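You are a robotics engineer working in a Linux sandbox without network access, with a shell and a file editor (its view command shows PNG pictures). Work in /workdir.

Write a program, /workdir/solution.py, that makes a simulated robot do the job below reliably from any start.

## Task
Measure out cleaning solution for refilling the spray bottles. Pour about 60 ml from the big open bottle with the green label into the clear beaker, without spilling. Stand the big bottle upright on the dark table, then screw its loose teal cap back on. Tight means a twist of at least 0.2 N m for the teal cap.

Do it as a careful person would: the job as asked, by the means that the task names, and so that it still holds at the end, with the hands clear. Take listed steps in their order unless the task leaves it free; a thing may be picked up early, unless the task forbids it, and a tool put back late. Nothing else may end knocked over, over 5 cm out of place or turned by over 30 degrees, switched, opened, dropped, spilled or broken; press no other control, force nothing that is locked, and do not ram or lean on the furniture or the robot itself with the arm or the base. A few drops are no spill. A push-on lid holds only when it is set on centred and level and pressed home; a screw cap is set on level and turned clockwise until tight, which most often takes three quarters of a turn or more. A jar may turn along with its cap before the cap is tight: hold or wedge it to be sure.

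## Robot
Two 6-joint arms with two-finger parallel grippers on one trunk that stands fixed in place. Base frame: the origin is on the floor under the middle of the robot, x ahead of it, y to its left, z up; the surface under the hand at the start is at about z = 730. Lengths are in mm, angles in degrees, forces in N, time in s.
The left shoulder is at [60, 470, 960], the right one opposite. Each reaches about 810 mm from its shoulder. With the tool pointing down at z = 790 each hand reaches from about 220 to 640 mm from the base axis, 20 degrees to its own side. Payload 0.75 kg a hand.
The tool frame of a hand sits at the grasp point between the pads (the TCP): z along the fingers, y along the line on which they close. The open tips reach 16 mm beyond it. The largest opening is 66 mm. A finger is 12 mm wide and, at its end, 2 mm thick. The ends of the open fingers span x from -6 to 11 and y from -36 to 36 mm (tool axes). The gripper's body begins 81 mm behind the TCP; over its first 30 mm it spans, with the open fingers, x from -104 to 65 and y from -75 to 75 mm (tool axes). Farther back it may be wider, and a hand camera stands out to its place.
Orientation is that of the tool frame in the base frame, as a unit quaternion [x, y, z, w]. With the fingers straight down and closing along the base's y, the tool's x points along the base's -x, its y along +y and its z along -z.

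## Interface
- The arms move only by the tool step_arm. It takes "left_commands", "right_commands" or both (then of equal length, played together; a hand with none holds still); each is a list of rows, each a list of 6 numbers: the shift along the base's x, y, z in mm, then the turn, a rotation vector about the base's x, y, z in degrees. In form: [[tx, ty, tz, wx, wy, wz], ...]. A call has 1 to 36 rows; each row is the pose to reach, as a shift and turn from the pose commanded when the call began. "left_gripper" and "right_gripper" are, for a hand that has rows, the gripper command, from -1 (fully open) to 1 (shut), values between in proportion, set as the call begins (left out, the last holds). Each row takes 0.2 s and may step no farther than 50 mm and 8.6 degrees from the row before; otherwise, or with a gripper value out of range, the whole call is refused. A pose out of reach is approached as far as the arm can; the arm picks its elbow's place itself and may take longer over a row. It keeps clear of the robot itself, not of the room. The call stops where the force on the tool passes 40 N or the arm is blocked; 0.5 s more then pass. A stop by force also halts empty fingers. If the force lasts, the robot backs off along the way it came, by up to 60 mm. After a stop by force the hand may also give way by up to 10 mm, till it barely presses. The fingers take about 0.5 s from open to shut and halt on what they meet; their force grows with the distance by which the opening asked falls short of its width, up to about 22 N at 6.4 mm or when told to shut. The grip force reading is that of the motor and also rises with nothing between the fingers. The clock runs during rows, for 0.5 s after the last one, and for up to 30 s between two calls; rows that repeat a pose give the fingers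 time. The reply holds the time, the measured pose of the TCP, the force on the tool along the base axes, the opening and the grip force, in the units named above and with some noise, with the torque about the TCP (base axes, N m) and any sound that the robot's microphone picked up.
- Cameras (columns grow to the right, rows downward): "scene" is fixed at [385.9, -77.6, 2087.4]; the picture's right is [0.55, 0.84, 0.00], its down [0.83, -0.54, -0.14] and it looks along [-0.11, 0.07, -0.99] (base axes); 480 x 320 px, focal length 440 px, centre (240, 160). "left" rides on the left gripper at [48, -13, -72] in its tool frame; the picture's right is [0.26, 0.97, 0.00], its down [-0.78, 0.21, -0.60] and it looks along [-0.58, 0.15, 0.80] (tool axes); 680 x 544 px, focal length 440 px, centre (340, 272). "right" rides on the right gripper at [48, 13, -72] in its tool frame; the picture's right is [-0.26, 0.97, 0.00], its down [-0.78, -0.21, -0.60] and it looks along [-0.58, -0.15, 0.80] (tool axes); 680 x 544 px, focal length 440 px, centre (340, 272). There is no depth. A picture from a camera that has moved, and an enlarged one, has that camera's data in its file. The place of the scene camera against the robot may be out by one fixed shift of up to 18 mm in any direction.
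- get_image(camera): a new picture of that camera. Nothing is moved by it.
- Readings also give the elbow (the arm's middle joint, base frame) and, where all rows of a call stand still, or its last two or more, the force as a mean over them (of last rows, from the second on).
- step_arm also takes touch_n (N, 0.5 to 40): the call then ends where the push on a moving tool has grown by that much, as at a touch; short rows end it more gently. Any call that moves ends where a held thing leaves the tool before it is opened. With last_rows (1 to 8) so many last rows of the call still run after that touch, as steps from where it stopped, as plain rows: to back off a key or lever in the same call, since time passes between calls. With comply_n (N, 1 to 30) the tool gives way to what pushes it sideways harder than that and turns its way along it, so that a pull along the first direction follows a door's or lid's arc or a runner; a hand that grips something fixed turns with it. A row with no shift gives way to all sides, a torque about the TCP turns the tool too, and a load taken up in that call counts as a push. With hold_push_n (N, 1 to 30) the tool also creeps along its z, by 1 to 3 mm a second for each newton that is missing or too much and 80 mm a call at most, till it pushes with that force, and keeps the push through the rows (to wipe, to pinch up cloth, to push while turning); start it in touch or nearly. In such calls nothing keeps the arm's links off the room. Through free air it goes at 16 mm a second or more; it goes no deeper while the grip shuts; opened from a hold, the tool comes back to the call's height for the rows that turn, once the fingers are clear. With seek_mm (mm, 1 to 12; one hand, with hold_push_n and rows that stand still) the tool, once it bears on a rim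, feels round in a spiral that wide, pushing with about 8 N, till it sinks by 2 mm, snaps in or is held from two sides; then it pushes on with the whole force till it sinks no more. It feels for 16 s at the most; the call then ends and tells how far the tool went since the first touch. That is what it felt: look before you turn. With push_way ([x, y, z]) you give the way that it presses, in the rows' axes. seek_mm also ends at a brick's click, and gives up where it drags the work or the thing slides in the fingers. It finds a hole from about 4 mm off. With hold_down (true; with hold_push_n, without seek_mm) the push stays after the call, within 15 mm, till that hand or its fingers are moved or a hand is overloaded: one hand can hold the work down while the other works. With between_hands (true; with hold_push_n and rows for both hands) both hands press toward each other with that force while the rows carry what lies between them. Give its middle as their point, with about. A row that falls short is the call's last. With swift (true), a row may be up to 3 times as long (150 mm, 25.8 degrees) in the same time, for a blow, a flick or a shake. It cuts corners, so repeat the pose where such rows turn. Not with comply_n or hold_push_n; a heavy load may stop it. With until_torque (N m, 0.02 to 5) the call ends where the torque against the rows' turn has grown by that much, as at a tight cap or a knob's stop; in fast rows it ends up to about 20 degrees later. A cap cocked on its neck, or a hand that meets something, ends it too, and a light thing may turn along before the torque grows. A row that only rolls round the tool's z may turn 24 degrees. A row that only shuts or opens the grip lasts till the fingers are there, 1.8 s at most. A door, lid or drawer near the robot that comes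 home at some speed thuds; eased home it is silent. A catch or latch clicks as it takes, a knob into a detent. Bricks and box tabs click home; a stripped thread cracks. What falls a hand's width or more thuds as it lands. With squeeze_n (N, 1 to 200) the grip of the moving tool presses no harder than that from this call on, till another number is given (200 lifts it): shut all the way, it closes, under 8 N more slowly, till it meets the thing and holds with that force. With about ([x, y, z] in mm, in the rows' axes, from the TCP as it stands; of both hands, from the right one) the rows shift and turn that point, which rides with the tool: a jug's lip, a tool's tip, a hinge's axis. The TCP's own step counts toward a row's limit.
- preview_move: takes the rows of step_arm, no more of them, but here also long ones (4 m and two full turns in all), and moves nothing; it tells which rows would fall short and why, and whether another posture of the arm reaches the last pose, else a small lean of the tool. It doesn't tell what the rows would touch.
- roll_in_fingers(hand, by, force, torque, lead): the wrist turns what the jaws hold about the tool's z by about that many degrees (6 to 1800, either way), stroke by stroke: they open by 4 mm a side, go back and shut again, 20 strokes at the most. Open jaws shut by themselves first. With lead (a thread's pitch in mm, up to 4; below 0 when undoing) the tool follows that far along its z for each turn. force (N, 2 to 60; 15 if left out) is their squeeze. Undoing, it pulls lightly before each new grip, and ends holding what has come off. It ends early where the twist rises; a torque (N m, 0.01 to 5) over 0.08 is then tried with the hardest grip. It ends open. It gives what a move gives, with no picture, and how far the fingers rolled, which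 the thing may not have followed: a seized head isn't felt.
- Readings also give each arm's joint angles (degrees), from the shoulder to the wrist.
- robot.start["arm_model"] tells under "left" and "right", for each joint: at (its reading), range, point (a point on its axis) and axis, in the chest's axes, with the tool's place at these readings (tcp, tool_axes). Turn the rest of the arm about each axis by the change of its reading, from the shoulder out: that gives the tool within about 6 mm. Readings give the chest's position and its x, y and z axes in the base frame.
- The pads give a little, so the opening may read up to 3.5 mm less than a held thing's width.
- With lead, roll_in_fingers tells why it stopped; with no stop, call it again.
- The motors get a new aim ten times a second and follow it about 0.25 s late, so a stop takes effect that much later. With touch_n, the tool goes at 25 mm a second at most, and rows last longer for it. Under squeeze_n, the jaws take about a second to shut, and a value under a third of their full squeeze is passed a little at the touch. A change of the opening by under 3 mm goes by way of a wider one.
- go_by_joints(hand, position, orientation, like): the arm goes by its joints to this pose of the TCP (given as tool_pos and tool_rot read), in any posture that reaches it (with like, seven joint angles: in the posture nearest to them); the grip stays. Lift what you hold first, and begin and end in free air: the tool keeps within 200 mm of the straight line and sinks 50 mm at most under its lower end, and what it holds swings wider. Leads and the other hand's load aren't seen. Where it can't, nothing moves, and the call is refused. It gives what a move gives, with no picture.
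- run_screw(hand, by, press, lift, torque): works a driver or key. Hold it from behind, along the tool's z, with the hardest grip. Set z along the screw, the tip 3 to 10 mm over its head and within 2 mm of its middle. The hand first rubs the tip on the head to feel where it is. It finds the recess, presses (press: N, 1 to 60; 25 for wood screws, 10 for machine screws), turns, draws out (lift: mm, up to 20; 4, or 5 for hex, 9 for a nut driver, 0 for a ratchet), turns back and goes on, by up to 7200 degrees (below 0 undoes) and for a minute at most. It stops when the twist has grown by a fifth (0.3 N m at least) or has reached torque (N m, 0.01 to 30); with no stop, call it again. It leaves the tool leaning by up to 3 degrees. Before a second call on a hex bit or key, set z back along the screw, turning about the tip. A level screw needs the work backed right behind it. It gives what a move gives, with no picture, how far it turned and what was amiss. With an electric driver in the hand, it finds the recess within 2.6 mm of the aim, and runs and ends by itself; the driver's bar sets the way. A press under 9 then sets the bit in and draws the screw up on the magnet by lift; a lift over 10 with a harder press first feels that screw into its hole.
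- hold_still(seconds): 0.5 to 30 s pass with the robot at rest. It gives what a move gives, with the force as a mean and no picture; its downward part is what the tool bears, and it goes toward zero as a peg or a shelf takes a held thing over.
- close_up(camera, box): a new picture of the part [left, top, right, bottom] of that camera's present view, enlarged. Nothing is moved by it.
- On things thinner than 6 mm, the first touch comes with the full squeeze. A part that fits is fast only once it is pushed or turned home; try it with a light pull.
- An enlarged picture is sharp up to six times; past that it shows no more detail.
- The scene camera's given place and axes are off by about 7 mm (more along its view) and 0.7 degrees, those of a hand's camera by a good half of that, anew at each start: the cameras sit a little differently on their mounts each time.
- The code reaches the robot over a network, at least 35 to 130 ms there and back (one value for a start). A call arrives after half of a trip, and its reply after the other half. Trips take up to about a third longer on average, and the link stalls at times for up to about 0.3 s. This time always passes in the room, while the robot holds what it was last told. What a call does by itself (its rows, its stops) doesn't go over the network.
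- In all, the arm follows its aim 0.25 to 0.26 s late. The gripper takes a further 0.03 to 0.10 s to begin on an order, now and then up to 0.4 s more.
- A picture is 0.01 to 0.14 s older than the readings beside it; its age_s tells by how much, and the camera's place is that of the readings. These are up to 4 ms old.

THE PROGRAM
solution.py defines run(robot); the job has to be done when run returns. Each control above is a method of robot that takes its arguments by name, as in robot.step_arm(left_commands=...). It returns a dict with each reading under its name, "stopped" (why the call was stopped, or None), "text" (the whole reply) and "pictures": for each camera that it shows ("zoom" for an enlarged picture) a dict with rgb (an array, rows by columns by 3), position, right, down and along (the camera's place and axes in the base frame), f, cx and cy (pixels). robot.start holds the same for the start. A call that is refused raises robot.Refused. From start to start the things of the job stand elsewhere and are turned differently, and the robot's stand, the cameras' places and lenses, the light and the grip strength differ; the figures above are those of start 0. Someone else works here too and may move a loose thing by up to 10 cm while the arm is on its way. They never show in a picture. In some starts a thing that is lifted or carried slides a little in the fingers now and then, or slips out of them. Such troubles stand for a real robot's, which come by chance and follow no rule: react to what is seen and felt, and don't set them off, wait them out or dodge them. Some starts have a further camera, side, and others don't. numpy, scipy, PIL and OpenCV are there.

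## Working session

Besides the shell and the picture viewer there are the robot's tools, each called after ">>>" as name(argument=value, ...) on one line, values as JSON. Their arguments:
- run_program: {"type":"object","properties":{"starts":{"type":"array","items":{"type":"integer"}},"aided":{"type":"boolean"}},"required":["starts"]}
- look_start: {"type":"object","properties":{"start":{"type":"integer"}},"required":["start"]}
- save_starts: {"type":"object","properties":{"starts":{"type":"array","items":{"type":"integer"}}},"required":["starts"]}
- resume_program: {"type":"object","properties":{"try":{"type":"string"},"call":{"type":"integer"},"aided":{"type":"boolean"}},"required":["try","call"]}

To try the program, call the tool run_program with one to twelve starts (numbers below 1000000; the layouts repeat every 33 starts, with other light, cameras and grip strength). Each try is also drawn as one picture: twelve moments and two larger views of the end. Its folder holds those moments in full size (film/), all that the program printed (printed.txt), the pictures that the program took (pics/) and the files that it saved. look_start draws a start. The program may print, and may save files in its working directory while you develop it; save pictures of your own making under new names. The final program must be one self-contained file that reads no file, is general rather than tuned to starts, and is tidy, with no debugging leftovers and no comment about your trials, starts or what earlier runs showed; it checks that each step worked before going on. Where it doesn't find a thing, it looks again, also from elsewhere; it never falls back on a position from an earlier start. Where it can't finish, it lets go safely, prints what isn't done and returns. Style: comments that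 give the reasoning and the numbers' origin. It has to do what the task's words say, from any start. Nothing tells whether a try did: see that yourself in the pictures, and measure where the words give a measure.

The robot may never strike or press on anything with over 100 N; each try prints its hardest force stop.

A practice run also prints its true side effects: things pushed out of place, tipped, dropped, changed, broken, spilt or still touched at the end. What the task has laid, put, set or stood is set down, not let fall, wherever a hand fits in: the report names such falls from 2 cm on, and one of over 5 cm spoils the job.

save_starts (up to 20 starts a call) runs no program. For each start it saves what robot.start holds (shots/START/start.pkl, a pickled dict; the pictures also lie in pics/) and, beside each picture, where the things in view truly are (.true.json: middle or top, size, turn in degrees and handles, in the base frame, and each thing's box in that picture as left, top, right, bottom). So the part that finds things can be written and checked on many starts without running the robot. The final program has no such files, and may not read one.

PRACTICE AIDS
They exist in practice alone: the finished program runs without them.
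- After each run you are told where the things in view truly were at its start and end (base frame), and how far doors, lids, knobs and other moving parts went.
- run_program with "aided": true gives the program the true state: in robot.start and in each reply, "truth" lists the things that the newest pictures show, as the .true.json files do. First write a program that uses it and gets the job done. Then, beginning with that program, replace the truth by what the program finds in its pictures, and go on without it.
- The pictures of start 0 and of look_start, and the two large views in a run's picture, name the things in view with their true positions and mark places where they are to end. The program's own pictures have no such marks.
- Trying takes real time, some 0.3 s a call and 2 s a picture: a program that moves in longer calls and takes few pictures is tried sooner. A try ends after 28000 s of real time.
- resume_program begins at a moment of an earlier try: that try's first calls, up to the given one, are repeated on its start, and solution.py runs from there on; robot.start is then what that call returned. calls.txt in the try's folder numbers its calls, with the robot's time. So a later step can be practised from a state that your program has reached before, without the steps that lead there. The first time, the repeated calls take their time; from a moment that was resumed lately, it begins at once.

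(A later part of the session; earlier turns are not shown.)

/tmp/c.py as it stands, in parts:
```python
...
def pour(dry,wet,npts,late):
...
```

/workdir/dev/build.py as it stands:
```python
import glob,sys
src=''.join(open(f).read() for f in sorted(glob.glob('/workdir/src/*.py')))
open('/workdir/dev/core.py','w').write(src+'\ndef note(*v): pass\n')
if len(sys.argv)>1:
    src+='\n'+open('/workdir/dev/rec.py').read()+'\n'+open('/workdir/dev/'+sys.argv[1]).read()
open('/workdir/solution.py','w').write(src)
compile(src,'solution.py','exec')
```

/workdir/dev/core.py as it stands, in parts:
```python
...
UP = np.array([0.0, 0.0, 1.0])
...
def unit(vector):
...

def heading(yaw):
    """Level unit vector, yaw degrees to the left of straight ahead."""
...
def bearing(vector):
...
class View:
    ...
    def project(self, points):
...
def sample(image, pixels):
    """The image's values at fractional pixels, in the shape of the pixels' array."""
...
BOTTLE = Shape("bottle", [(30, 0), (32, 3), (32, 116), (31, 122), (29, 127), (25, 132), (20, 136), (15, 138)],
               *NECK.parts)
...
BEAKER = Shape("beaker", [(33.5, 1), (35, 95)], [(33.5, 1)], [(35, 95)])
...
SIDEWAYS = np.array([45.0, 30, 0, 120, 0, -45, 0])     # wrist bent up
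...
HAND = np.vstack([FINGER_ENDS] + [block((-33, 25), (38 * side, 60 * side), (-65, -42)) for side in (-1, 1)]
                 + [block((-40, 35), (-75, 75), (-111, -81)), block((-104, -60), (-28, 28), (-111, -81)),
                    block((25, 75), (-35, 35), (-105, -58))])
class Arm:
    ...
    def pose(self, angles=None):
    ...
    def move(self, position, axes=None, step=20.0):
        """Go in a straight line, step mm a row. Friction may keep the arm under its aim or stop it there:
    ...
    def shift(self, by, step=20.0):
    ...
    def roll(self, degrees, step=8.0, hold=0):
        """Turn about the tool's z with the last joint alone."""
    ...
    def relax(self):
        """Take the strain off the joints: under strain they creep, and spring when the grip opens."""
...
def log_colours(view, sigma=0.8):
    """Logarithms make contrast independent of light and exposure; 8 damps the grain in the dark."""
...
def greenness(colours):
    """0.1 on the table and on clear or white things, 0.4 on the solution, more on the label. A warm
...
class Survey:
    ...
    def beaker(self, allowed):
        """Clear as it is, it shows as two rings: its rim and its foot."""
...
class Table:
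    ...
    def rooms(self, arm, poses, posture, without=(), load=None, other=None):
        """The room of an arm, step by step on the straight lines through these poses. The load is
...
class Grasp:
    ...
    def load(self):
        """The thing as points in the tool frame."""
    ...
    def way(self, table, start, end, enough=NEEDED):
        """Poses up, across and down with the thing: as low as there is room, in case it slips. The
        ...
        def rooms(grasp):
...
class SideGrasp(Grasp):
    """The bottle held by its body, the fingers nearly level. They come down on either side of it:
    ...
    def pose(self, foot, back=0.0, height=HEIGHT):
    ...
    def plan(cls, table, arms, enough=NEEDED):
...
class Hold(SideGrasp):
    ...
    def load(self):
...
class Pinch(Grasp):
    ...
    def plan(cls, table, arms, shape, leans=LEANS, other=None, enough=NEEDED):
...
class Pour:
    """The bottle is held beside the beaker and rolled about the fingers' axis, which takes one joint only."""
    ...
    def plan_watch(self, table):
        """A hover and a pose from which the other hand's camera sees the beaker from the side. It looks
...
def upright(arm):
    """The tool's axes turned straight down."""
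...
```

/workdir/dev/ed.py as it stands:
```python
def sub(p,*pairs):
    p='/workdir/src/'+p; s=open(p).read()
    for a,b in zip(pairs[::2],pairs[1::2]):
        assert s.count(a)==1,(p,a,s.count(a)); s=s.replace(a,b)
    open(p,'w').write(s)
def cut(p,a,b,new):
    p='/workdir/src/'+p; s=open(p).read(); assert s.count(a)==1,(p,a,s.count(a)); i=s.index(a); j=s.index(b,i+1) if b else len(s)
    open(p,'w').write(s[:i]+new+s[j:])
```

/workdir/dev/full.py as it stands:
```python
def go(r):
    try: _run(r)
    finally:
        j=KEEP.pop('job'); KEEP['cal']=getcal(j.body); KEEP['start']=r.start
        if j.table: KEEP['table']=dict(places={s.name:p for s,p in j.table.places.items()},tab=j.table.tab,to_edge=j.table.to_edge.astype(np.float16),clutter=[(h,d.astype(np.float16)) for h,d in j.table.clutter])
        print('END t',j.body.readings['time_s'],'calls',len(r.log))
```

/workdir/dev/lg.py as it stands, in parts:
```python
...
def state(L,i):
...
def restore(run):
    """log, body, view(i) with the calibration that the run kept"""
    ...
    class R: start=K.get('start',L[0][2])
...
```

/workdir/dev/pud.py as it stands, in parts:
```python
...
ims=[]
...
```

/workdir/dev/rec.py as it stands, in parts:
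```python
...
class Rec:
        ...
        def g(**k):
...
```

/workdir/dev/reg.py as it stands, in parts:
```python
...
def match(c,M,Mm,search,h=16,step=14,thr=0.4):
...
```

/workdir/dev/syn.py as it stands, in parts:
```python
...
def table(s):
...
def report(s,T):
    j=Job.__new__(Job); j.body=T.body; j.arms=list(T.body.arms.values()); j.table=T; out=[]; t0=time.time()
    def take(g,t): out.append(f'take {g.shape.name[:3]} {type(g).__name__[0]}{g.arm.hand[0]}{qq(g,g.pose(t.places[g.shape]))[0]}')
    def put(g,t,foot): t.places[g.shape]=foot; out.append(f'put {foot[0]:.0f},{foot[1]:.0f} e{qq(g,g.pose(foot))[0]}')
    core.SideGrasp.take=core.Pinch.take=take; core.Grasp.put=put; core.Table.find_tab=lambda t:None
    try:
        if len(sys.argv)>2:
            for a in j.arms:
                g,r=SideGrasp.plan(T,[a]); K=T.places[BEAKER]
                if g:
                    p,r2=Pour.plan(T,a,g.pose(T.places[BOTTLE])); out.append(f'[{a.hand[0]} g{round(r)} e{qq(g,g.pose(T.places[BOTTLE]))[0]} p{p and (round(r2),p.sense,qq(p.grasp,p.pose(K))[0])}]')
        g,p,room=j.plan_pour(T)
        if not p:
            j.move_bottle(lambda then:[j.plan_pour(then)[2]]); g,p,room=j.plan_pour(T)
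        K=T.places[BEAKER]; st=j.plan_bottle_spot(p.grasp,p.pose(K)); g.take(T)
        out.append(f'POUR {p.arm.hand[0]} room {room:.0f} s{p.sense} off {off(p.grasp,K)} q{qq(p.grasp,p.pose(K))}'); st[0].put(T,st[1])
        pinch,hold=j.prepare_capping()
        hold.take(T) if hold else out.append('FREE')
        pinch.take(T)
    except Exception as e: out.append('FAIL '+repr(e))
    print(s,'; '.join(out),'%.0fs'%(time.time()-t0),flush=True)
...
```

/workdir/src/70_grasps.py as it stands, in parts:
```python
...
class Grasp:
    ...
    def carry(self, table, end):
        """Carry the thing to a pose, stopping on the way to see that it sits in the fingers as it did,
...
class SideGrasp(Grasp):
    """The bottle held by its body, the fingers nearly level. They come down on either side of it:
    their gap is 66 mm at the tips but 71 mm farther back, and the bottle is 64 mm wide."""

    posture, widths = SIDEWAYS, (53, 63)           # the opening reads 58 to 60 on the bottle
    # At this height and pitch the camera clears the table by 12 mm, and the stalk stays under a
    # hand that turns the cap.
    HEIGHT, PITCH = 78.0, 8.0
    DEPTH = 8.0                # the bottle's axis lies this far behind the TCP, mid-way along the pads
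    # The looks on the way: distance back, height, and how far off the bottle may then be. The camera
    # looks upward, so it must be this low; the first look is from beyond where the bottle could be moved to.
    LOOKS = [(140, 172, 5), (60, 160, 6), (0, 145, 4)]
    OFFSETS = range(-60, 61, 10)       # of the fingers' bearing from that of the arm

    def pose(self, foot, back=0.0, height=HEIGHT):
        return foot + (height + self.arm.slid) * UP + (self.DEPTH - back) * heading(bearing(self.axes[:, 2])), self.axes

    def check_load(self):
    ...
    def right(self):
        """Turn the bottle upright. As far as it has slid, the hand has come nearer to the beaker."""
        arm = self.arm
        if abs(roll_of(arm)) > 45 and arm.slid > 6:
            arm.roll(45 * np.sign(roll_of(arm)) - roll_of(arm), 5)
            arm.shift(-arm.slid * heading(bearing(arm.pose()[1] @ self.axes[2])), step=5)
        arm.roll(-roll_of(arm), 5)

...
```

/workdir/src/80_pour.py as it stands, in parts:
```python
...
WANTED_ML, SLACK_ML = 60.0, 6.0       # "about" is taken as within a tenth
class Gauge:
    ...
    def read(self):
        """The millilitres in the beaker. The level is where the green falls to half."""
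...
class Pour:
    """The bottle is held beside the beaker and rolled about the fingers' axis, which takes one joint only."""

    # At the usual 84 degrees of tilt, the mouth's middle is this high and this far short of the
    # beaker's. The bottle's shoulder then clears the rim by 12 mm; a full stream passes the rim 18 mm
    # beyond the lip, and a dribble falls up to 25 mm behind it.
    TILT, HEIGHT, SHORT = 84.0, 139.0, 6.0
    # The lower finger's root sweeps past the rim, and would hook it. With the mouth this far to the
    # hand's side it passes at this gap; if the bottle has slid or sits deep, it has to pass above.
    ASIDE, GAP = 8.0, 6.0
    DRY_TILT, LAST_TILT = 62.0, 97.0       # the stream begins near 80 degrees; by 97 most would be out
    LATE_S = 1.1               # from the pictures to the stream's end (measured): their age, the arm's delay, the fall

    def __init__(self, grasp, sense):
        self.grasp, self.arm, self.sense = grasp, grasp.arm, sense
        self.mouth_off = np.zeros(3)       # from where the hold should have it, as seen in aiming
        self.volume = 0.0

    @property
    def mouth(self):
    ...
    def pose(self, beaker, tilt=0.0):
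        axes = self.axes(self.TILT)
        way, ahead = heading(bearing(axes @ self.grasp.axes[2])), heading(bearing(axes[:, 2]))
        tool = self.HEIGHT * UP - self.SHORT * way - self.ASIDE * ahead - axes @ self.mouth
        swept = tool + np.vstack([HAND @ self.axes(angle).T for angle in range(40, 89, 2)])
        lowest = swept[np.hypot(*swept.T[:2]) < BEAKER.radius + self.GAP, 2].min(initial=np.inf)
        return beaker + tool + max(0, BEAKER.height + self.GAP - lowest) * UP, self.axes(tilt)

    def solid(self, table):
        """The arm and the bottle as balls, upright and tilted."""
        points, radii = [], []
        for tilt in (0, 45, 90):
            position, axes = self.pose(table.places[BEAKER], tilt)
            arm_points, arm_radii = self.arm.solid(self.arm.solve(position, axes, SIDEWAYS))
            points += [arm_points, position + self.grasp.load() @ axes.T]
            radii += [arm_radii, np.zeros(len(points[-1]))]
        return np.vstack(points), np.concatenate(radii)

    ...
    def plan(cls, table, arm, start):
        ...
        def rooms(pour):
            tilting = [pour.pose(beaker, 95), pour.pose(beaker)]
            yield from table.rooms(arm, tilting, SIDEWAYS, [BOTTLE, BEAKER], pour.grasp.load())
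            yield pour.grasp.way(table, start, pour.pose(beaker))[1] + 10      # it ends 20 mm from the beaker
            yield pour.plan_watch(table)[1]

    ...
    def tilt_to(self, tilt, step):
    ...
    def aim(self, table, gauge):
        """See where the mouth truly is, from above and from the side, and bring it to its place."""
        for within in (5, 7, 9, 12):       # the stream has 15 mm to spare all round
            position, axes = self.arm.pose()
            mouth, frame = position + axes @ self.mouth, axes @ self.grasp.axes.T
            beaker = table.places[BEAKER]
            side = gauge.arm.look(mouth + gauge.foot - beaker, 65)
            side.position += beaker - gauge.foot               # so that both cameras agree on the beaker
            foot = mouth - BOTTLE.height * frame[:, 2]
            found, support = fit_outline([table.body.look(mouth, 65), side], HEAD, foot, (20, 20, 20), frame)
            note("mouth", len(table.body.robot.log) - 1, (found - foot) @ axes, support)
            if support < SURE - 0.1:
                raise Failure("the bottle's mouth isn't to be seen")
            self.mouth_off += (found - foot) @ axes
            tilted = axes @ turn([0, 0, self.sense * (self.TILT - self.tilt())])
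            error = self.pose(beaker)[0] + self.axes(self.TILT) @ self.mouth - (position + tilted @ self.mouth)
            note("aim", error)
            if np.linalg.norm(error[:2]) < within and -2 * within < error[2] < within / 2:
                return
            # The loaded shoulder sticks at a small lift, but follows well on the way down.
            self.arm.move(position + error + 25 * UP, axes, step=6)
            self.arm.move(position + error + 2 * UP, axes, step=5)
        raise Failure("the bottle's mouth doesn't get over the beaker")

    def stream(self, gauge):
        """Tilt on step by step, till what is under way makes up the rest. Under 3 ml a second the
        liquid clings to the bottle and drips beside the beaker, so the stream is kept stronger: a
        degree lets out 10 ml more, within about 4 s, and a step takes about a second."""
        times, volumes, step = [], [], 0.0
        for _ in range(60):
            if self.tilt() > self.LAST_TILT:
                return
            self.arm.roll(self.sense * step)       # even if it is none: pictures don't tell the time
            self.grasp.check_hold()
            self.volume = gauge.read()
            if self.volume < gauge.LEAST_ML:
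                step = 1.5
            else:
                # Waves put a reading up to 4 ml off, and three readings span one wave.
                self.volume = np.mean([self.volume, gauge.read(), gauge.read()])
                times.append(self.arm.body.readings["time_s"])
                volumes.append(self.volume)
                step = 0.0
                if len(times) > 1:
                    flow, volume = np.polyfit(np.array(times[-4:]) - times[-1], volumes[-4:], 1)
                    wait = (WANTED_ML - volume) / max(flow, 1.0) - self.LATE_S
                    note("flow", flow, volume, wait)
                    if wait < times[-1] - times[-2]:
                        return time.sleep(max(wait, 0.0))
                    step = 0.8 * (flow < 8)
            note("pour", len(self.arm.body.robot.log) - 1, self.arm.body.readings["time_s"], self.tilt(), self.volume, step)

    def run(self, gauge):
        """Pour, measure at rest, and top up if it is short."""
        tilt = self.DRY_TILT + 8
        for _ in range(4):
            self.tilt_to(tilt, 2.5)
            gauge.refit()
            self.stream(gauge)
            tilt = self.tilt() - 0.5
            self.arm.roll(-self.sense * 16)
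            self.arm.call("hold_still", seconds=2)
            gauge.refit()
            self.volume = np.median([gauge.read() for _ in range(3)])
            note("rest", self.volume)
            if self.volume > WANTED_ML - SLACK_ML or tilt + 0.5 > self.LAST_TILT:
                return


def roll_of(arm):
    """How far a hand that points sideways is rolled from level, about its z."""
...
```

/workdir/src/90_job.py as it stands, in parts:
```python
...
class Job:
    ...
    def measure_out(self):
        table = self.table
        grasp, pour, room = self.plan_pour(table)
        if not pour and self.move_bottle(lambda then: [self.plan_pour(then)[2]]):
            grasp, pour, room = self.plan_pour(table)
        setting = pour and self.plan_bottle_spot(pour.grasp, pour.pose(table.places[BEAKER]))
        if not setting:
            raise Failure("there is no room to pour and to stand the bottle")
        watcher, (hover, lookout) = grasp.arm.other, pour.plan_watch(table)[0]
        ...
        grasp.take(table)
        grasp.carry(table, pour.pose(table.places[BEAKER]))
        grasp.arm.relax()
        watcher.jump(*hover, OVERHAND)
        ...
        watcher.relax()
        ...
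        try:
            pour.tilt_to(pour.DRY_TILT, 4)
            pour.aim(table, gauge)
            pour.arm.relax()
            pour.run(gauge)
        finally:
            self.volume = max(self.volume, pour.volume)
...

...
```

View /tmp/a.png

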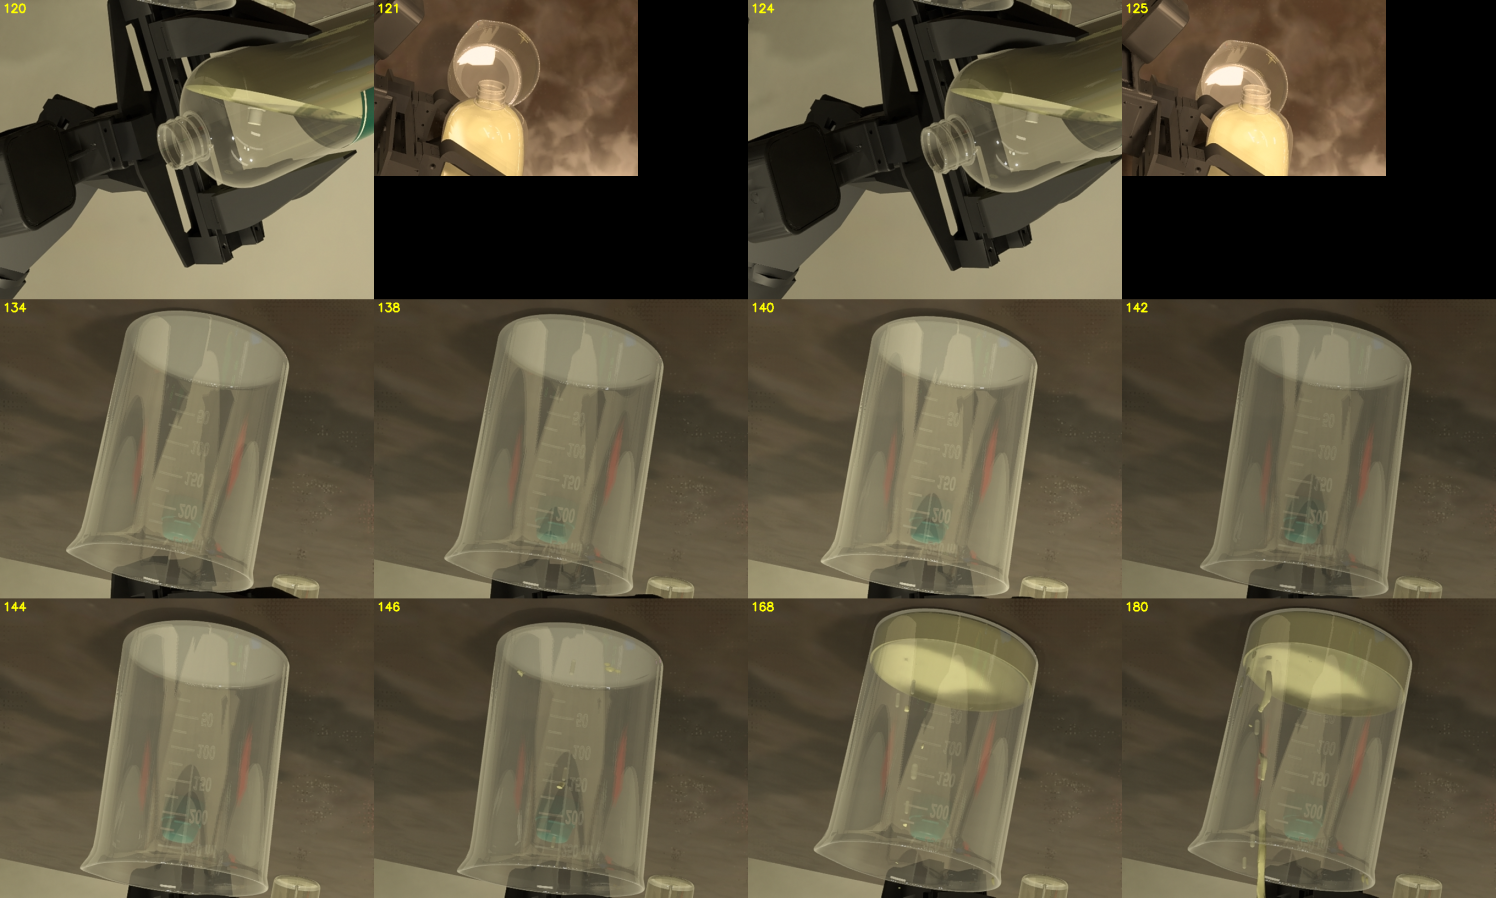

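```bash
cd /workdir && cat dev/pud.py; for s in 212 213 214 215 216 241; do echo == $s; grep -E '^(pour [0-9]|flow|rest)' runs/039_start$s/notes.txt | grep -v ' 0.0 1.5$' | tr '\n' ';' ; echo; done; python3 dev/lg.py 039_start215 4 0.55 120 123 124 265
```

```text
# the last scene close-up of the beaker: python3 dev/pud.py RUNPREFIX...
from lg import *
from core import *
ims=[]
for pre in sys.argv[1:]:
  for d in sorted(glob.glob(f'/workdir/runs/{pre}*')):
    run=d.split('/')[-1]
    try: L,b,view=restore(run); foot=pickle.load(open(d+'/keep.pkl','rb'))['table']['places']['beaker']
    except Exception as e: continue
    best=None
    for i,c,n,p in pics(L):
        if c=='scene' and p['f']>1500:
            v=b.scene_view(p)
            if np.linalg.norm(v.project(foot+47*UP)-[240,160])<25: best=i,p
    ims.append((run.split('start')[1],best[1]['rgb']))
sheet(ims,5,0.62)
== 212
pour 191 239.6 84.5 24.6 0.0;flow 9.29 33.89 1.71;pour 195 240.6 84.7 33.89 0.0;flow 9.77 43.01 0.64;rest 48.63;pour 211 249.8 83.84 54.52 0.0;flow 1.59 56.11 1.35;pour 215 250.8 83.84 56.11 0.8;flow 1.47 57.51 0.59;rest 56.79;
== 213
pour 155 162.5 85.11 25.5 0.0;flow 10.2 35.71 1.28;pour 159 163.5 85.2 35.71 0.0;flow 8.84 43.64 0.75;rest 50.67;pour 175 173.9 84.58 52.48 0.0;flow 2.08 54.97 1.32;pour 179 175.1 84.57 54.97 0.8;flow 2.96 58.66 -0.65;rest 56.11;
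== 214
pour 184 208.7 83.09 5.78 1.5;pour 188 209.7 84.93 25.73 0.0;flow 9.45 37.07 1.33;pour 192 210.9 84.93 37.07 0.0;flow 7.75 45.0 0.84;rest 49.99;pour 208 221.7 84.08 55.43 0.0;flow 0.62 56.11 2.79;pour 212 222.8 84.08 56.11 0.8;flow 0.47 56.61 2.29;pour 216 224.1 84.81 56.56 0.8;flow 0.75 58.05 0.85;rest 60.19;
== 215
pour 297 303.0 84.6 13.49 0.0;flow 17.91 31.4 0.5;rest 33.66;pour 313 311.9 83.89 33.66 0.0;flow 0.45 34.12 24.78;pour 317 312.9 83.88 34.12 0.8;flow 2.38 37.78 8.23;pour 321 313.9 85.18 38.43 0.8;flow 2.74 41.01 5.82;pour 325 314.9 85.63 41.37 0.8;flow 3.49 44.91 3.22;pour 329 315.9 86.38 44.77 0.8;flow 3.47 48.56 2.2;pour 333 316.9 87.16 48.85 0.8;flow 4.83 55.02 -0.07;rest 57.47;
== 216
pour 150 159.1 82.06 16.89 0.0;flow 5.44 22.33 5.82;pour 154 160.1 82.21 22.33 0.8;flow 4.87 26.83 5.71;pour 158 161.1 82.86 26.64 0.8;flow 5.87 34.03 3.32;pour 162 162.1 83.78 35.03 0.8;flow 6.42 40.85 1.88;pour 166 163.1 84.09 40.92 0.8;flow 6.71 47.47 0.77;rest 59.51;
== 241
pour 151 181.4 83.27 20.29 0.0;flow 5.06 26.86 5.45;pour 155 182.7 83.56 26.86 0.8;flow 6.6 36.13 2.52;pour 159 183.9 84.16 36.84 0.8;flow 6.34 43.96 1.43;pour 163 185.2 85.15 43.64 0.8;flow 6.52 52.46 0.06;rest 59.51;
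```

View /tmp/a.png

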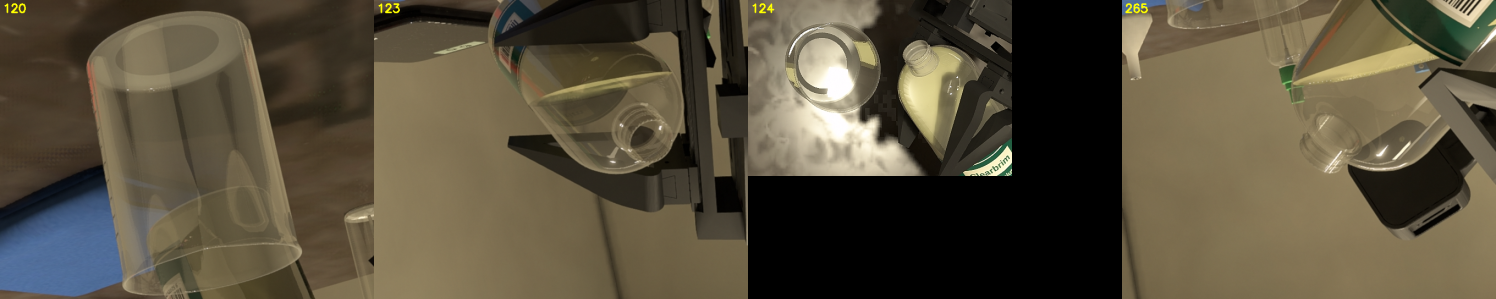

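```bash
cd /workdir && grep -h '^flow' runs/03[1-9]*/notes.txt | awk '{print $2}' | sort -n | tail -15 | tr '\n' ' '; python3 - <<'EOF'
import sys; sys.path.insert(0,'/workdir/dev')
from ed import *
sub('80_pour.py','''                    wait = (WANTED_ML - volume) / max(flow, 1.0) - self.LATE_S
''','''                    wait = (WANTED_ML - volume) / np.clip(flow, 1, self.FULL_FLOW) - self.LATE_S
''','''                    step = 0.8 * (flow < 8)
''','''                    step = 0.8
''','''        """Tilt on step by step, till what is under way makes up the rest. Under 3 ml a second the
        liquid clings to the bottle and drips beside the beaker, so the stream is kept stronger: a
        degree lets out 10 ml more, within about 4 s, and a step takes about a second."""''','''        """Tilt on step by step, till what is under way makes up the rest. Under 3 ml a second the
        liquid clings to the bottle and drips beside the beaker, so the stream is kept steady and
        stronger: a degree lets out about 10 ml more, and a step takes about a second."""''','''    LATE_S = 1.1 ''','''    FULL_FLOW = 10.0           # ml a second at these steps; a higher reading comes from a wave
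    LATE_S = 1.1 ''','''    def run(self, gauge):
        """Pour, measure at rest, and top up if it is short."""
        tilt = self.DRY_TILT + 8
        for _ in range(4):
            self.tilt_to(tilt, 2.5)
''','''    def run(self, table, gauge):
        """Pour, measure at rest, and top up if it is short. The bottle may slide in the fingers at any
        time, so the aim is checked before each stream."""
        self.tilt_to(self.DRY_TILT, 4)
        self.aim(table, gauge)
        tilt = self.DRY_TILT + 9
        self.tilt_to(tilt, 2.5)
        for _ in range(4):
            self.aim(table, gauge)
            self.tilt_to(tilt, 2.5)
''','''            self.arm.move(position + error + 2 * UP, axes, step=5)
''','''            self.arm.move(position + error + 2 * UP, axes, step=5)
            self.arm.relax()
''')
sub('90_job.py','''            pour.tilt_to(pour.DRY_TILT, 4)
            pour.aim(table, gauge)
            pour.arm.relax()
            pour.run(gauge)
''','''            pour.run(table, gauge)
''')
s=open('/workdir/dev/pud.py').read().replace("<25: best","<60: best").replace("    ims.append(","    if best: ims.append(")
open('/workdir/dev/pud.py','w').write(s)
EOF
python3 dev/build.py full.py; python3 dev/pud.py 039
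```

```text
9.29 9.45 9.63 9.75 9.77 9.97 10.01 10.2 10.43 10.43 10.77 11.13 13.22 13.38 17.91 
```

View /tmp/a.png

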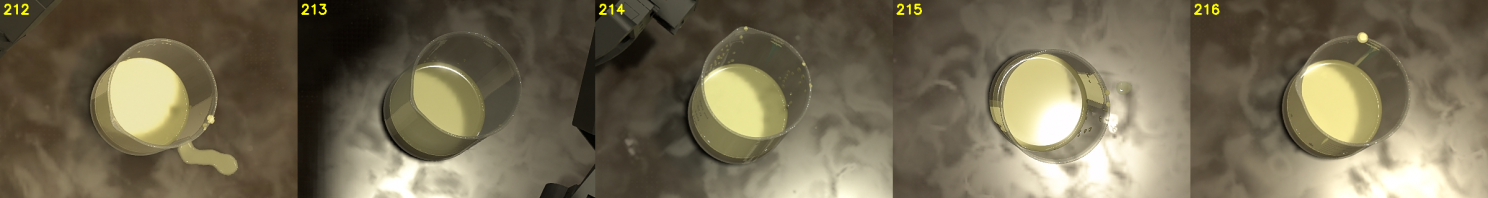

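```bash
cd /workdir && python3 dev/lg.py 039_start212 | tr ' ' '\n' | awk -F'[a-z]' '$1>158 && $1<226' | tr '\n' ' '; python3 dev/lg.py 039_start212 5 0.44 166 181 183 185 187 190 194 198 202 207 210 214 217 218 222
```

```text
159rz 160sz 163rz 164sz 167rz 169rz 171rz 173rz 175rz 177rz 179rz 181rz 183rz 185rz 187rz 189rz 190rz 191rz 193rz 194rz 195rz 197rz 198rz 199rz 202rz 203rz 204rz 205rz 207rz 209rz 210rz 211rz 213rz 214rz 215rz 217rz 218rz 219rz 222rz 223rz 224rz 225rz Traceback (most recent call last):
  File "/workdir/dev/lg.py", line 23, in <module>
    sheet([(i,D[int(i)]['rgb']) for i in sys.argv[4:]],int(sys.argv[2]),float(sys.argv[3]))
              ~^^^^^^^^
KeyError: 166
```

```bash
cd /workdir && python3 dev/lg.py 039_start212 5 0.44 164 181 183 185 187 190 194 198 202 207 210 214 217 219 222
```

```text
(no output)
```

View /tmp/a.png

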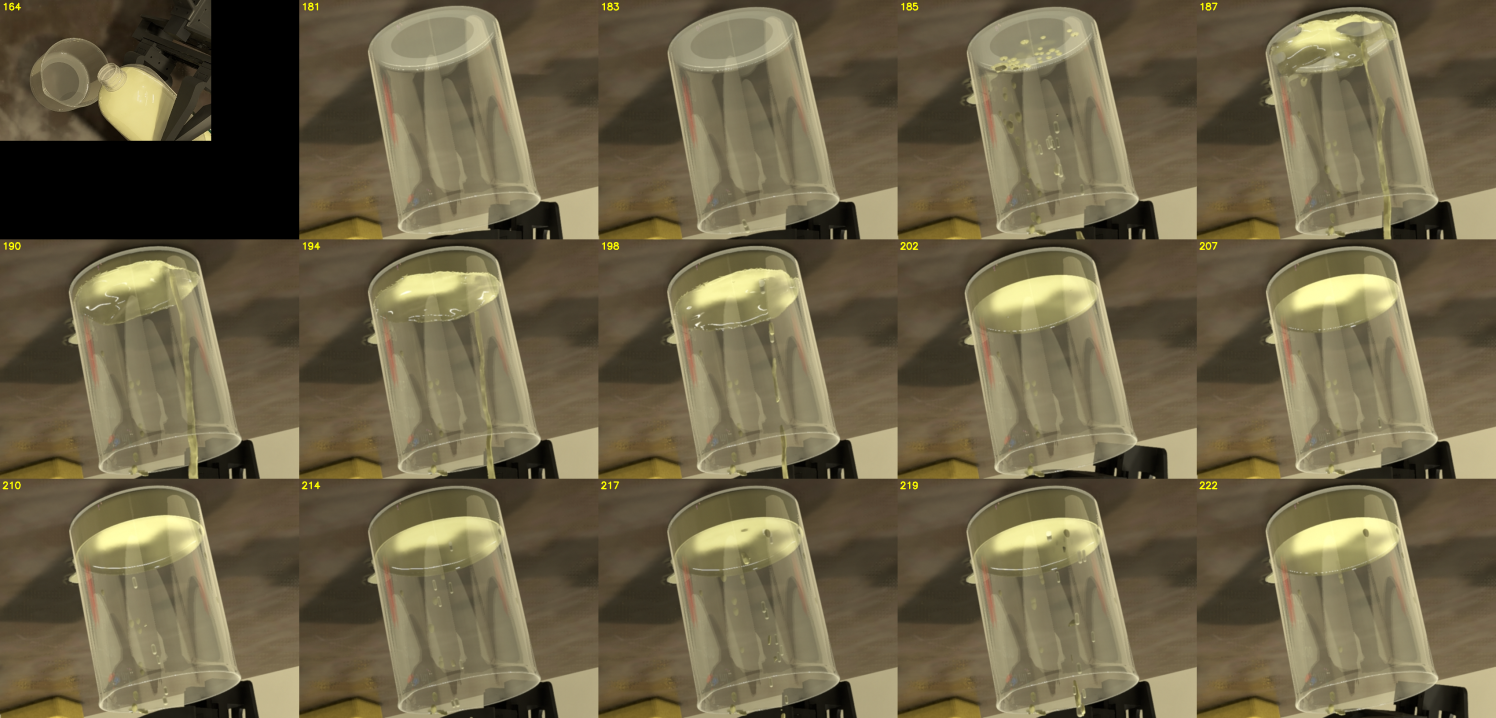

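```bash
cd /workdir && cat > dev/stream.py <<'EOF'
import sys,re; sys.path.insert(0,'dev')
from lg import *
import core; from core import *
np.set_printoptions(precision=1)
ims=[]
for d in sorted(sum([glob.glob(f'runs/{p}*') for p in sys.argv[1:]],[])):
    run=d[5:]; N=open(d+'/notes.txt').read().split('\n')
    P=[l.split() for l in N if re.match(r'pour \d',l)]
    if not P: continue
    L,b,view=restore(run); first=int(P[0][1]); 
    for l in N:
        if l.startswith('places'): K=np.array(l.split('[')[3].split(']')[0].split(),float); G=None
        m=re.match(r'locate beaker (\d+) \[(.*)\] (.*)',l)
        if m:
            if int(m[1])>=first: break
            if L[int(m[1])][1]['camera']=='scene': K=K+np.array(m[2].split(),float)
            else: G=(K if G is None else G)+np.array(m[2].split(),float)
    w=L[first][1]['camera']; a=b.arms[w].other
    b.readings=state(L,first); p,R=a.pose(); z=heading(bearing(R[:,2])); way=np.cross(UP,z); way*=np.sign(way@(K-p))
    aside=8 if run>='039' else 0
    S=np.arange(-45,45,0.5); Hh=np.arange(70,92,1.)
    pts=G-aside*z+S[:,None]*way+Hh[:,None,None]*UP
    v0=view(first); ang=abs(unit((G-v0.position)*[1,1,0])@z)
    end=next(i for i in range(first,len(L)) if L[i][0]=='hold_still'); rows=[]
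    g0=sample(greenness(log_colours(v0)),v0.project(pts))
    for i in range(first,end):
        if L[i][0]=='close_up' and L[i][1]['camera']==w:
            v=view(i); rows.append(np.clip(sample(greenness(log_colours(v)),v.project(pts))-g0,0,1).mean(0))
    rows=np.array(rows); pk=[S[r.argmax()] for r in rows if r.max()>0.08]
    print(run,'side %.2f z %.0f'%(ang,p[2]-730),'stream',np.array(pk))
EOF
python3 dev/stream.py 034 037 038 039
```

```text
Traceback (most recent call last):
  File "/workdir/dev/stream.py", line 16, in <module>
    if L[int(m[1])][1]['camera']=='scene': K=K+np.array(m[2].split(),float)
                                             ^
NameError: name 'K' is not defined
```

```bash
cd /workdir && sed -i "s/^    for l in N:$/    for l in N[[l.startswith('places') for l in N].index(True):]:/" dev/stream.py && python3 dev/stream.py 034 037 038 039
```

```text
034_start168 side 0.07 z 129 stream [-37.   -6.5   8.5  -4.   28.5 -32.  -39.   -3.5 -33.  -19.  -25. ]
034_start170 side 0.21 z 132 stream [  9.   -2.5   0.5 -10.5  -4.5  -2.5  -4.   -3.5  -0.5  -3.   16.   10.5  25.   -4.   -0.5 -11.5]
034_start171 side 0.76 z 133 stream [13.  21.5 18.  17.5 21.  15.5 17.  14.  18.  15.5 16.  13.  10.5]
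034_start175 side 0.98 z 135 stream [17.5 20.  18.5 20.  18.  15.  17.5  9.   6.5 14.  14.5 14. ]
034_start179 side 0.53 z 132 stream [ 5.5 17.  18.  14.5 10.5 11.5  5.5  9.5 12.  10.5 10.   9.5  9.5 14.  10.5 13.5 10.5  9.5  9. ]
037_start169 side 0.45 z 130 stream [28.5 30.  29.5 29.5 26.  31.5 17.  29. ]
037_start172 side 0.23 z 130 stream [19.  29.  28.5 32.5 15.  17.5 14.  23.  28.5 21.  34.  38.5 28.5 31.  28.5 29. ]
037_start173 side 0.22 z 132 stream [33.  15.5 28.  27.5 15.5 28.  38.5 41.  44.5 27.  28.  28.5 32.5 28. ]
037_start174 side 0.10 z 134 stream [44.5 30.5 28.  17.5 17.5 23.5 22.5 44.5 14.5 44.5]
037_start175 side 0.73 z 133 stream [23.  22.5 16.5 16.  11.5 14.  23.5]
037_start176 side 0.38 z 129 stream [18.5 23.  18.5 20.  15.  13.5 16.  15.  15.  11.5 16.5 18.  14. ]
038_start198 side 0.47 z 129 stream [ 5.5  9.5  9.   9.   5.  10.   4.   4.5  7.  11.  10.5  7.   7.   7.   4.  11. ]
038_start199 side 0.27 z 131 stream [22.  29.  30.  27.  22.5 27.  17.  19.  16.5 15.5 18.5 15.5 29.  26.  18.5]
038_start200 side 0.53 z 130 stream [15.5 19.  18.5 15.5 15.5 15.  14.  14.5 13.5 13.5]
038_start208 side 0.84 z 135 stream [16.5 14.  15.  16.  12.5 11.5]
038_start210 side 0.02 z 127 stream [-33.  -32.5 -32.5 -32.5 -33.  -32.5 -32.  -32.5 -32.5 -32.5 -32.5 -32.5 -32.5 -32.5 -32.  -32.  -32.5 -33.  -32.5]
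038_start211 side 0.36 z 129 stream [ 1.5 20.  17.5 14.  17.  14.5  9.  17.  13.  10.5  9.5  3.5 13.5 15.  13.5 19.5 19.5 18. ]
039_start212 side 0.52 z 135 stream [ 9.5 10.  13.5 14.5 10.5 10.   9.5  6.   5.   3. ]
039_start213 side 0.92 z 137 stream [16.5 17.  16.5 18.  15.5 16.  15.  14.5 12.  13.5]
039_start214 side 0.37 z 150 stream [33.5 33.  31.5 29.  23.5 22.5 22.  29.5]
039_start215 side 0.78 z 144 stream [12.5 13.  12.  12.  10.  11. ]
039_start216 side 0.74 z 138 stream [11.   7.   6.5  7.   7.  13.5 11.  12.  14.5 11.  11.5 12.  13.5 11.5]
039_start241 side 1.00 z 150 stream [14.  14.  16.  19.5 12.5 13. ]
```

```bash
cd /workdir && python3 - <<'EOF'
import sys; sys.path.insert(0,'/workdir/dev')
from ed import *
sub('80_pour.py','''    # beaker's. The bottle's shoulder then clears the rim by 12 mm; a full stream passes the rim 18 mm
    # beyond the lip, and a dribble falls up to 25 mm behind it.
    TILT, HEIGHT, SHORT = 84.0, 139.0, 6.0
''','''    # beaker's. The bottle's shoulder then clears the rim by 10 mm; a full stream passes the rim 15 to
    # 25 mm beyond the lip, and the first dribble falls up to 28 mm behind it.
    TILT, HEIGHT, SHORT = 84.0, 139.0, 1.5
''','''for within in (5, 7, 9, 12):       # the stream has 15 mm to spare all round''','''for within in (4, 5, 7, 9):        # the stream has 10 mm to spare''')
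EOF
python3 dev/build.py full.py; (timeout 560 python3 dev/syn.py 0 > /tmp/s0.txt & timeout 560 python3 dev/syn.py 1 > /tmp/s1.txt; wait); sort -n /tmp/s0.txt /tmp/s1.txt | sed 's/ q\[[^]]*\]//; s/ e[0-9]*//g; s/take bot //g; s/take cap //g' | cut -c1-150
```

```text
0 Pr103; put 305,-45; Sl104; POUR l room 21 s1 off 0; put 330,-45; Hl102; Pr122 21s
1 Sr116; POUR r room 17 s-1 off -10; put 380,-70; Hl93; Pr116 3s
2 Sr108; POUR r room 19 s-1 off -10; put 330,-45; Pr114; put 300,-245; Hl104; Pr125 8s
3 Sl86; POUR l room 8 s1 off 20; put 255,-120; Pr80; put 325,-270; Hl78; Pr125 35s
4 Sl80; POUR l room 17 s1 off 0; put 330,-45; Hl105; Pr122 4s
5 Sl86; POUR l room 21 s1 off 0; put 330,-70; Hl97; Pr110 17s
6 Sr125; POUR r room 15 s-1 off 0; put 355,-95; Pr115; put 300,-220; Hl91; Pr121 31s
7 Sl89; POUR l room 21 s1 off 0; put 305,-20; Hl108; Pr115 10s
8 Sr94; put 255,5; Sl102; POUR l room 20 s1 off 0; put 255,5; Hl102; Pr73 60s
9 Sr107; POUR r room 21 s-1 off 0; put 330,-70; Hl97; Pr110 17s
10 Sr131; POUR r room 17 s-1 off 0; put 280,-195; Pr116; put 350,-295; Hl68; Pr123 29s
11 Sr94; put 330,-70; Sl96; POUR l room 20 s1 off 0; put 330,-70; Hl97; Pr97 30s
12 Sr86; POUR r room 18 s-1 off -10; put 280,-20; Hl107; Pr91 9s
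13 Sr106; put 330,-70; Sl96; POUR l room 16 s1 off 0; put 330,-70; Hl97; Pr80 55s
14 Sl89; POUR l room 8 s1 off 0; put 255,-120; Pr78; put 375,-270; Hl78; Pr115 26s
15 Sl111; POUR l room 20 s1 off -20; put 305,145; Pl73; put 425,295; Hr80; Pl107 61s
16 Pr95; put 330,-70; Sr120; POUR r room 20 s-1 off 0; put 330,-70; Hl98; Pr118 34s
17 Sl90; POUR l room 20 s1 off 0; put 305,-45; Hl103; Pr107 15s
18 Sr99; POUR r room 12 s-1 off -10; put 330,-70; Hl97; Pr109 18s
19 Sr114; POUR r room 18 s-1 off 0; put 305,-70; Hl98; Pr96 7s
20 Sr103; POUR r room 20 s-1 off 0; put 330,-70; Hl98; Pr110 16s
21 Sr114; POUR r room 20 s-1 off 0; put 380,-70; Hl76; Pr122 7s
22 Sl102; POUR l room 21 s1 off 0; put 305,-45; Hl103; Pr102 15s
23 Sl90; POUR l room 18 s1 off 10; put 330,-70; Hl97; Pr91 15s
24 Sr131; POUR r room 10 s-1 off 0; put 330,-70; Hl97; Pr114 20s
25 Sl91; POUR l room 17 s1 off 0; put 330,-70; Pr81; put 350,-270; Hl97; Pr120 27s
26 Sr131; POUR r room 20 s-1 off 0; put 280,-70; Hl102; Pr119 20s
27 Sr91; POUR r room 16 s-1 off -10; put 330,-70; Pr84; put 350,-270; Hl97; Pr120 37s
28 Sr107; POUR r room 20 s-1 off 0; put 280,-70; Pr116; put 325,-270; Hl101; Pr125 13s
29 Sr99; put 380,-70; Sl93; POUR l room 20 s1 off 0; put 380,-70; Hl93; Pr115 14s
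30 Sl102; POUR l room 11 s-1 off -50; put 305,-20; Pr82; put 350,-270; Hl108; Pr120 16s
31 Sr123; POUR r room 20 s-1 off 0; put 305,-20; Hl111; Pr117 8s
32 Sl83; POUR l room 19 s1 off 0; put 330,-70; Hl97; Pr122 7s
```

```bash
cd /workdir && python3 - <<'EOF'
import sys; sys.path.insert(0,'/workdir/dev')
from ed import *
sub('70_grasps.py','''        """Turn the bottle upright. As far as it has slid, the hand has come nearer to the beaker."""
        arm = self.arm
        if abs(roll_of(arm)) > 45 and arm.slid > 6:
            arm.roll(45 * np.sign(roll_of(arm)) - roll_of(arm), 5)
            arm.shift(-arm.slid * heading(bearing(arm.pose()[1] @ self.axes[2])), step=5)
''','''        """Turn the bottle upright, drawing it back from the beaker on the way."""
        arm = self.arm
        if abs(roll_of(arm)) > 50:
            arm.roll(45 * np.sign(roll_of(arm)) - roll_of(arm), 5)
            arm.shift(-(self.BACK + arm.slid) * heading(bearing(arm.pose()[1] @ self.axes[2])), step=5)
''','''    # The looks on the way:''','''    BACK = 12.0                # from where it pours; upright there, it would be only 10 mm from the beaker
    # The looks on the way:''')
sub('80_pour.py','''        way, ahead = heading(bearing(axes @ self.grasp.axes[2])), heading(bearing(axes[:, 2]))
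        tool = self.HEIGHT * UP - self.SHORT * way - self.ASIDE * ahead - axes @ self.mouth
''','''        tool = self.HEIGHT * UP - self.SHORT * self.way - self.ASIDE * heading(bearing(axes[:, 2])) - axes @ self.mouth
''','''        self.mouth_off = np''','''        self.way = heading(bearing(self.axes(self.TILT) @ grasp.axes[2]))      # in which the mouth points
        self.mouth_off = np''','''    def solid(self, table):
''','''    def upright(self, beaker):
        """The pose before the pour and after it."""
        position, axes = self.pose(beaker)
        return position - self.grasp.BACK * self.way, axes

    def solid(self, table):
''','''            tilting = [pour.pose(beaker, 95), pour.pose(beaker)]
''','''            tilting = [pour.pose(beaker, 95), pour.pose(beaker, 45), pour.upright(beaker)]
''','''            yield pour.grasp.way(table, start, pour.pose(beaker))[1] + 10      # it ends 20 mm from the beaker
''','''            yield pour.grasp.way(table, start, pour.upright(beaker))[1]
''','''            position, axes = self.pose(table.places[BEAKER], tilt)
''','''            position, axes = self.pose(table.places[BEAKER], tilt) if tilt else self.upright(table.places[BEAKER])
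''')
sub('90_job.py','pour.grasp, pour.pose(table.places[BEAKER]))','pour.grasp, pour.upright(table.places[BEAKER]))','grasp.carry(table, pour.pose(table.places[BEAKER]))','grasp.carry(table, pour.upright(table.places[BEAKER]))')
EOF
sed -i 's/p\.pose(K)); g\.take/p.upright(K)); g.take/' dev/syn.py
python3 dev/build.py full.py; (timeout 570 python3 dev/syn.py 0 > /tmp/s0.txt & timeout 570 python3 dev/syn.py 1 > /tmp/s1.txt; wait); sort -n /tmp/s0.txt /tmp/s1.txt | sed 's/ q\[[^]]*\]//; s/ e[0-9]*//g; s/take bot //g; s/take cap //g' | cut -c1-150
```

```text
0 Pr103; put 305,-45; Sl104; POUR l room 15 s1 off 0; put 330,-45; Hl102; Pr122 34s
1 Sl78; POUR l room 15 s1 off 0; put 380,-70; Hl93; Pr116 5s
2 Sl82; POUR l room 15 s1 off 0; put 330,-45; Pr114; put 300,-245; Hl104; Pr125 12s
3 Sl86; POUR l room 8 s1 off 20; put 280,-145; Pr72; put 350,-270; Hl80; Pr120 95s
4 Sl80; POUR l room 15 s1 off 0; put 330,-45; Hl105; Pr122 4s
5 Sl86; POUR l room 15 s1 off 0; put 330,-70; Hl97; Pr110 17s
6 Sr125; POUR r room 15 s-1 off 0; put 355,-95; Pr115; put 300,-220; Hl91; Pr121 26s
7 Sl89; POUR l room 15 s1 off 0; put 280,-20; Hl108; Pr115 7s
8 Sr94; put 255,5; Sl102; POUR l room 15 s1 off 0; put 255,5; Hl102; Pr73 72s
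9 Sr107; POUR r room 15 s-1 off 0; put 330,-70; Hl97; Pr110 11s
10 Sr131; POUR r room 15 s-1 off 0; put 280,-195; Pr116; put 350,-295; Hl68; Pr123 29s
11 Sr94; put 330,-70; Sl96; POUR l room 15 s1 off 0; put 330,-70; Hl97; Pr97 35s
12 Sr86; POUR r room 12 s-1 off 0; put 280,-20; Hl107; Pr91 7s
13 Sr106; put 330,-70; Sl96; POUR l room 15 s1 off 0; put 330,-70; Hl97; Pr80 65s
14 Sl89; POUR l room 8 s1 off 0; put 255,-145; Pr78; put 375,-270; Hl70; Pr115 27s
15 Sl111; POUR l room 15 s1 off -20; put 355,145; Pl73; put 425,320; Hr77; Pl110 73s
16 Pr95; put 330,-70; Sl99; POUR l room 15 s1 off 0; put 330,-70; Hl98; Pr118 60s
17 Sl90; POUR l room 15 s1 off 0; put 305,-45; Hl103; Pr107 8s
18 Sr99; POUR r room 12 s-1 off -10; put 330,-70; Hl97; Pr109 19s
19 Sr114; POUR r room 15 s-1 off 0; put 305,-70; Hl98; Pr96 7s
20 Sr103; POUR r room 15 s-1 off 0; put 330,-70; Hl98; Pr110 15s
21 Sl84; POUR l room 15 s1 off 0; put 355,-70; Hl80; Pr122 6s
22 Sl102; POUR l room 15 s1 off 0; put 305,-45; Hl103; Pr102 12s
23 Sl90; POUR l room 11 s1 off 0; put 330,-70; Hl97; Pr91 13s
24 Sr131; POUR r room 10 s-1 off 0; put 330,-70; Hl97; Pr114 18s
25 Sl91; POUR l room 15 s1 off 0; put 330,-70; Pr81; put 350,-270; Hl97; Pr120 26s
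26 Sr131; POUR r room 15 s-1 off 0; put 305,-145; Hl82; Pr119 16s
27 Sr91; POUR r room 15 s-1 off -10; put 305,-70; Pr84; put 350,-270; Hl98; Pr120 37s
28 Sr107; POUR r room 15 s-1 off 0; put 280,-70; Pr116; put 325,-270; Hl101; Pr125 13s
29 Sr99; put 380,-70; Sl93; POUR l room 15 s1 off 0; put 380,-70; Hl93; Pr115 20s
30 Sl102; POUR l room 11 s-1 off -50; put 305,-20; Pr82; put 350,-270; Hl108; Pr120 18s
31 Sr123; POUR r room 15 s-1 off 0; put 280,-20; Hl111; Pr117 8s
32 Sl83; POUR l room 15 s1 off 0; put 330,-70; Hl97; Pr122 9s
```

```bash
cd /workdir && cat > /tmp/t.py <<'EOF'
import sys; sys.path.insert(0,'/workdir/dev'); sys.argv=['x','0']
from syn import *
T=table(22); a=T.body.arms['left']; g,r=SideGrasp.plan(T,[a]); K=T.places[BEAKER]; st=g.pose(T.places[BOTTLE])
p,r2=Pour.plan(T,a,st); print(r,r2)
way,room=p.grasp.way(T,st,p.upright(K)); print(room,[w[0] for w in way])
print(np.array(list(T.rooms(a,way,SIDEWAYS,[BOTTLE],g.load()))).reshape(-1,3).T)
print(p.plan_watch(T)[1],min(T.rooms(a,[p.pose(K,95),p.pose(K,45),p.upright(K)],SIDEWAYS,[BOTTLE,BEAKER],g.load())))
pos,ax=p.upright(K); q=pos+HAND@ax.T; d=np.maximum(np.linalg.norm((q-K)[:,:2],axis=1)-35,q[:,2]-825); print(d.min(),HAND[d.argmin()])
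EOF
python3 /tmp/t.py
```

```text
29.504976720382956 14.65607076232186
14.65607076232186 [array([359.5, -33.9, 808. ]), array([359.5, -33.9, 953. ]), array([593. , 131.1, 953. ]), array([593. , 131.1, 858.6])]
[[ 39.4  41.8  43.4  44.1  44.1  45.1  45.4  45.3  44.5  43.2  41.4  38.9  35.9  36.   35.5  14.7]
 [ 29.5 120.1 210.8 301.4 392.  392.  392.  392.  392.  392.  392.  392.  392.  313.3 234.6 155.9]
 [127.9 127.9 127.9 127.9 127.9  93.2  61.2  50.   50.   50.   50.   50.   50.   24.2  22.3  22.3]]
30.0 34.33014557473294
14.656110356258068 [ 25. -60. -42.]
```

```bash
cd /workdir && python3 - <<'EOF'
import sys; sys.path.insert(0,'/workdir/dev')
from ed import *
sub('80_pour.py','''            yield pour.grasp.way(table, start, pour.upright(beaker))[1]
''','''            # Every way ends with a finger's root 15 mm over the rim, which shouldn't decide the choice.
            yield pour.grasp.way(table, start, pour.upright(beaker))[1] + 10
''')
EOF
python3 dev/build.py full.py
```

```text
(no output)
```

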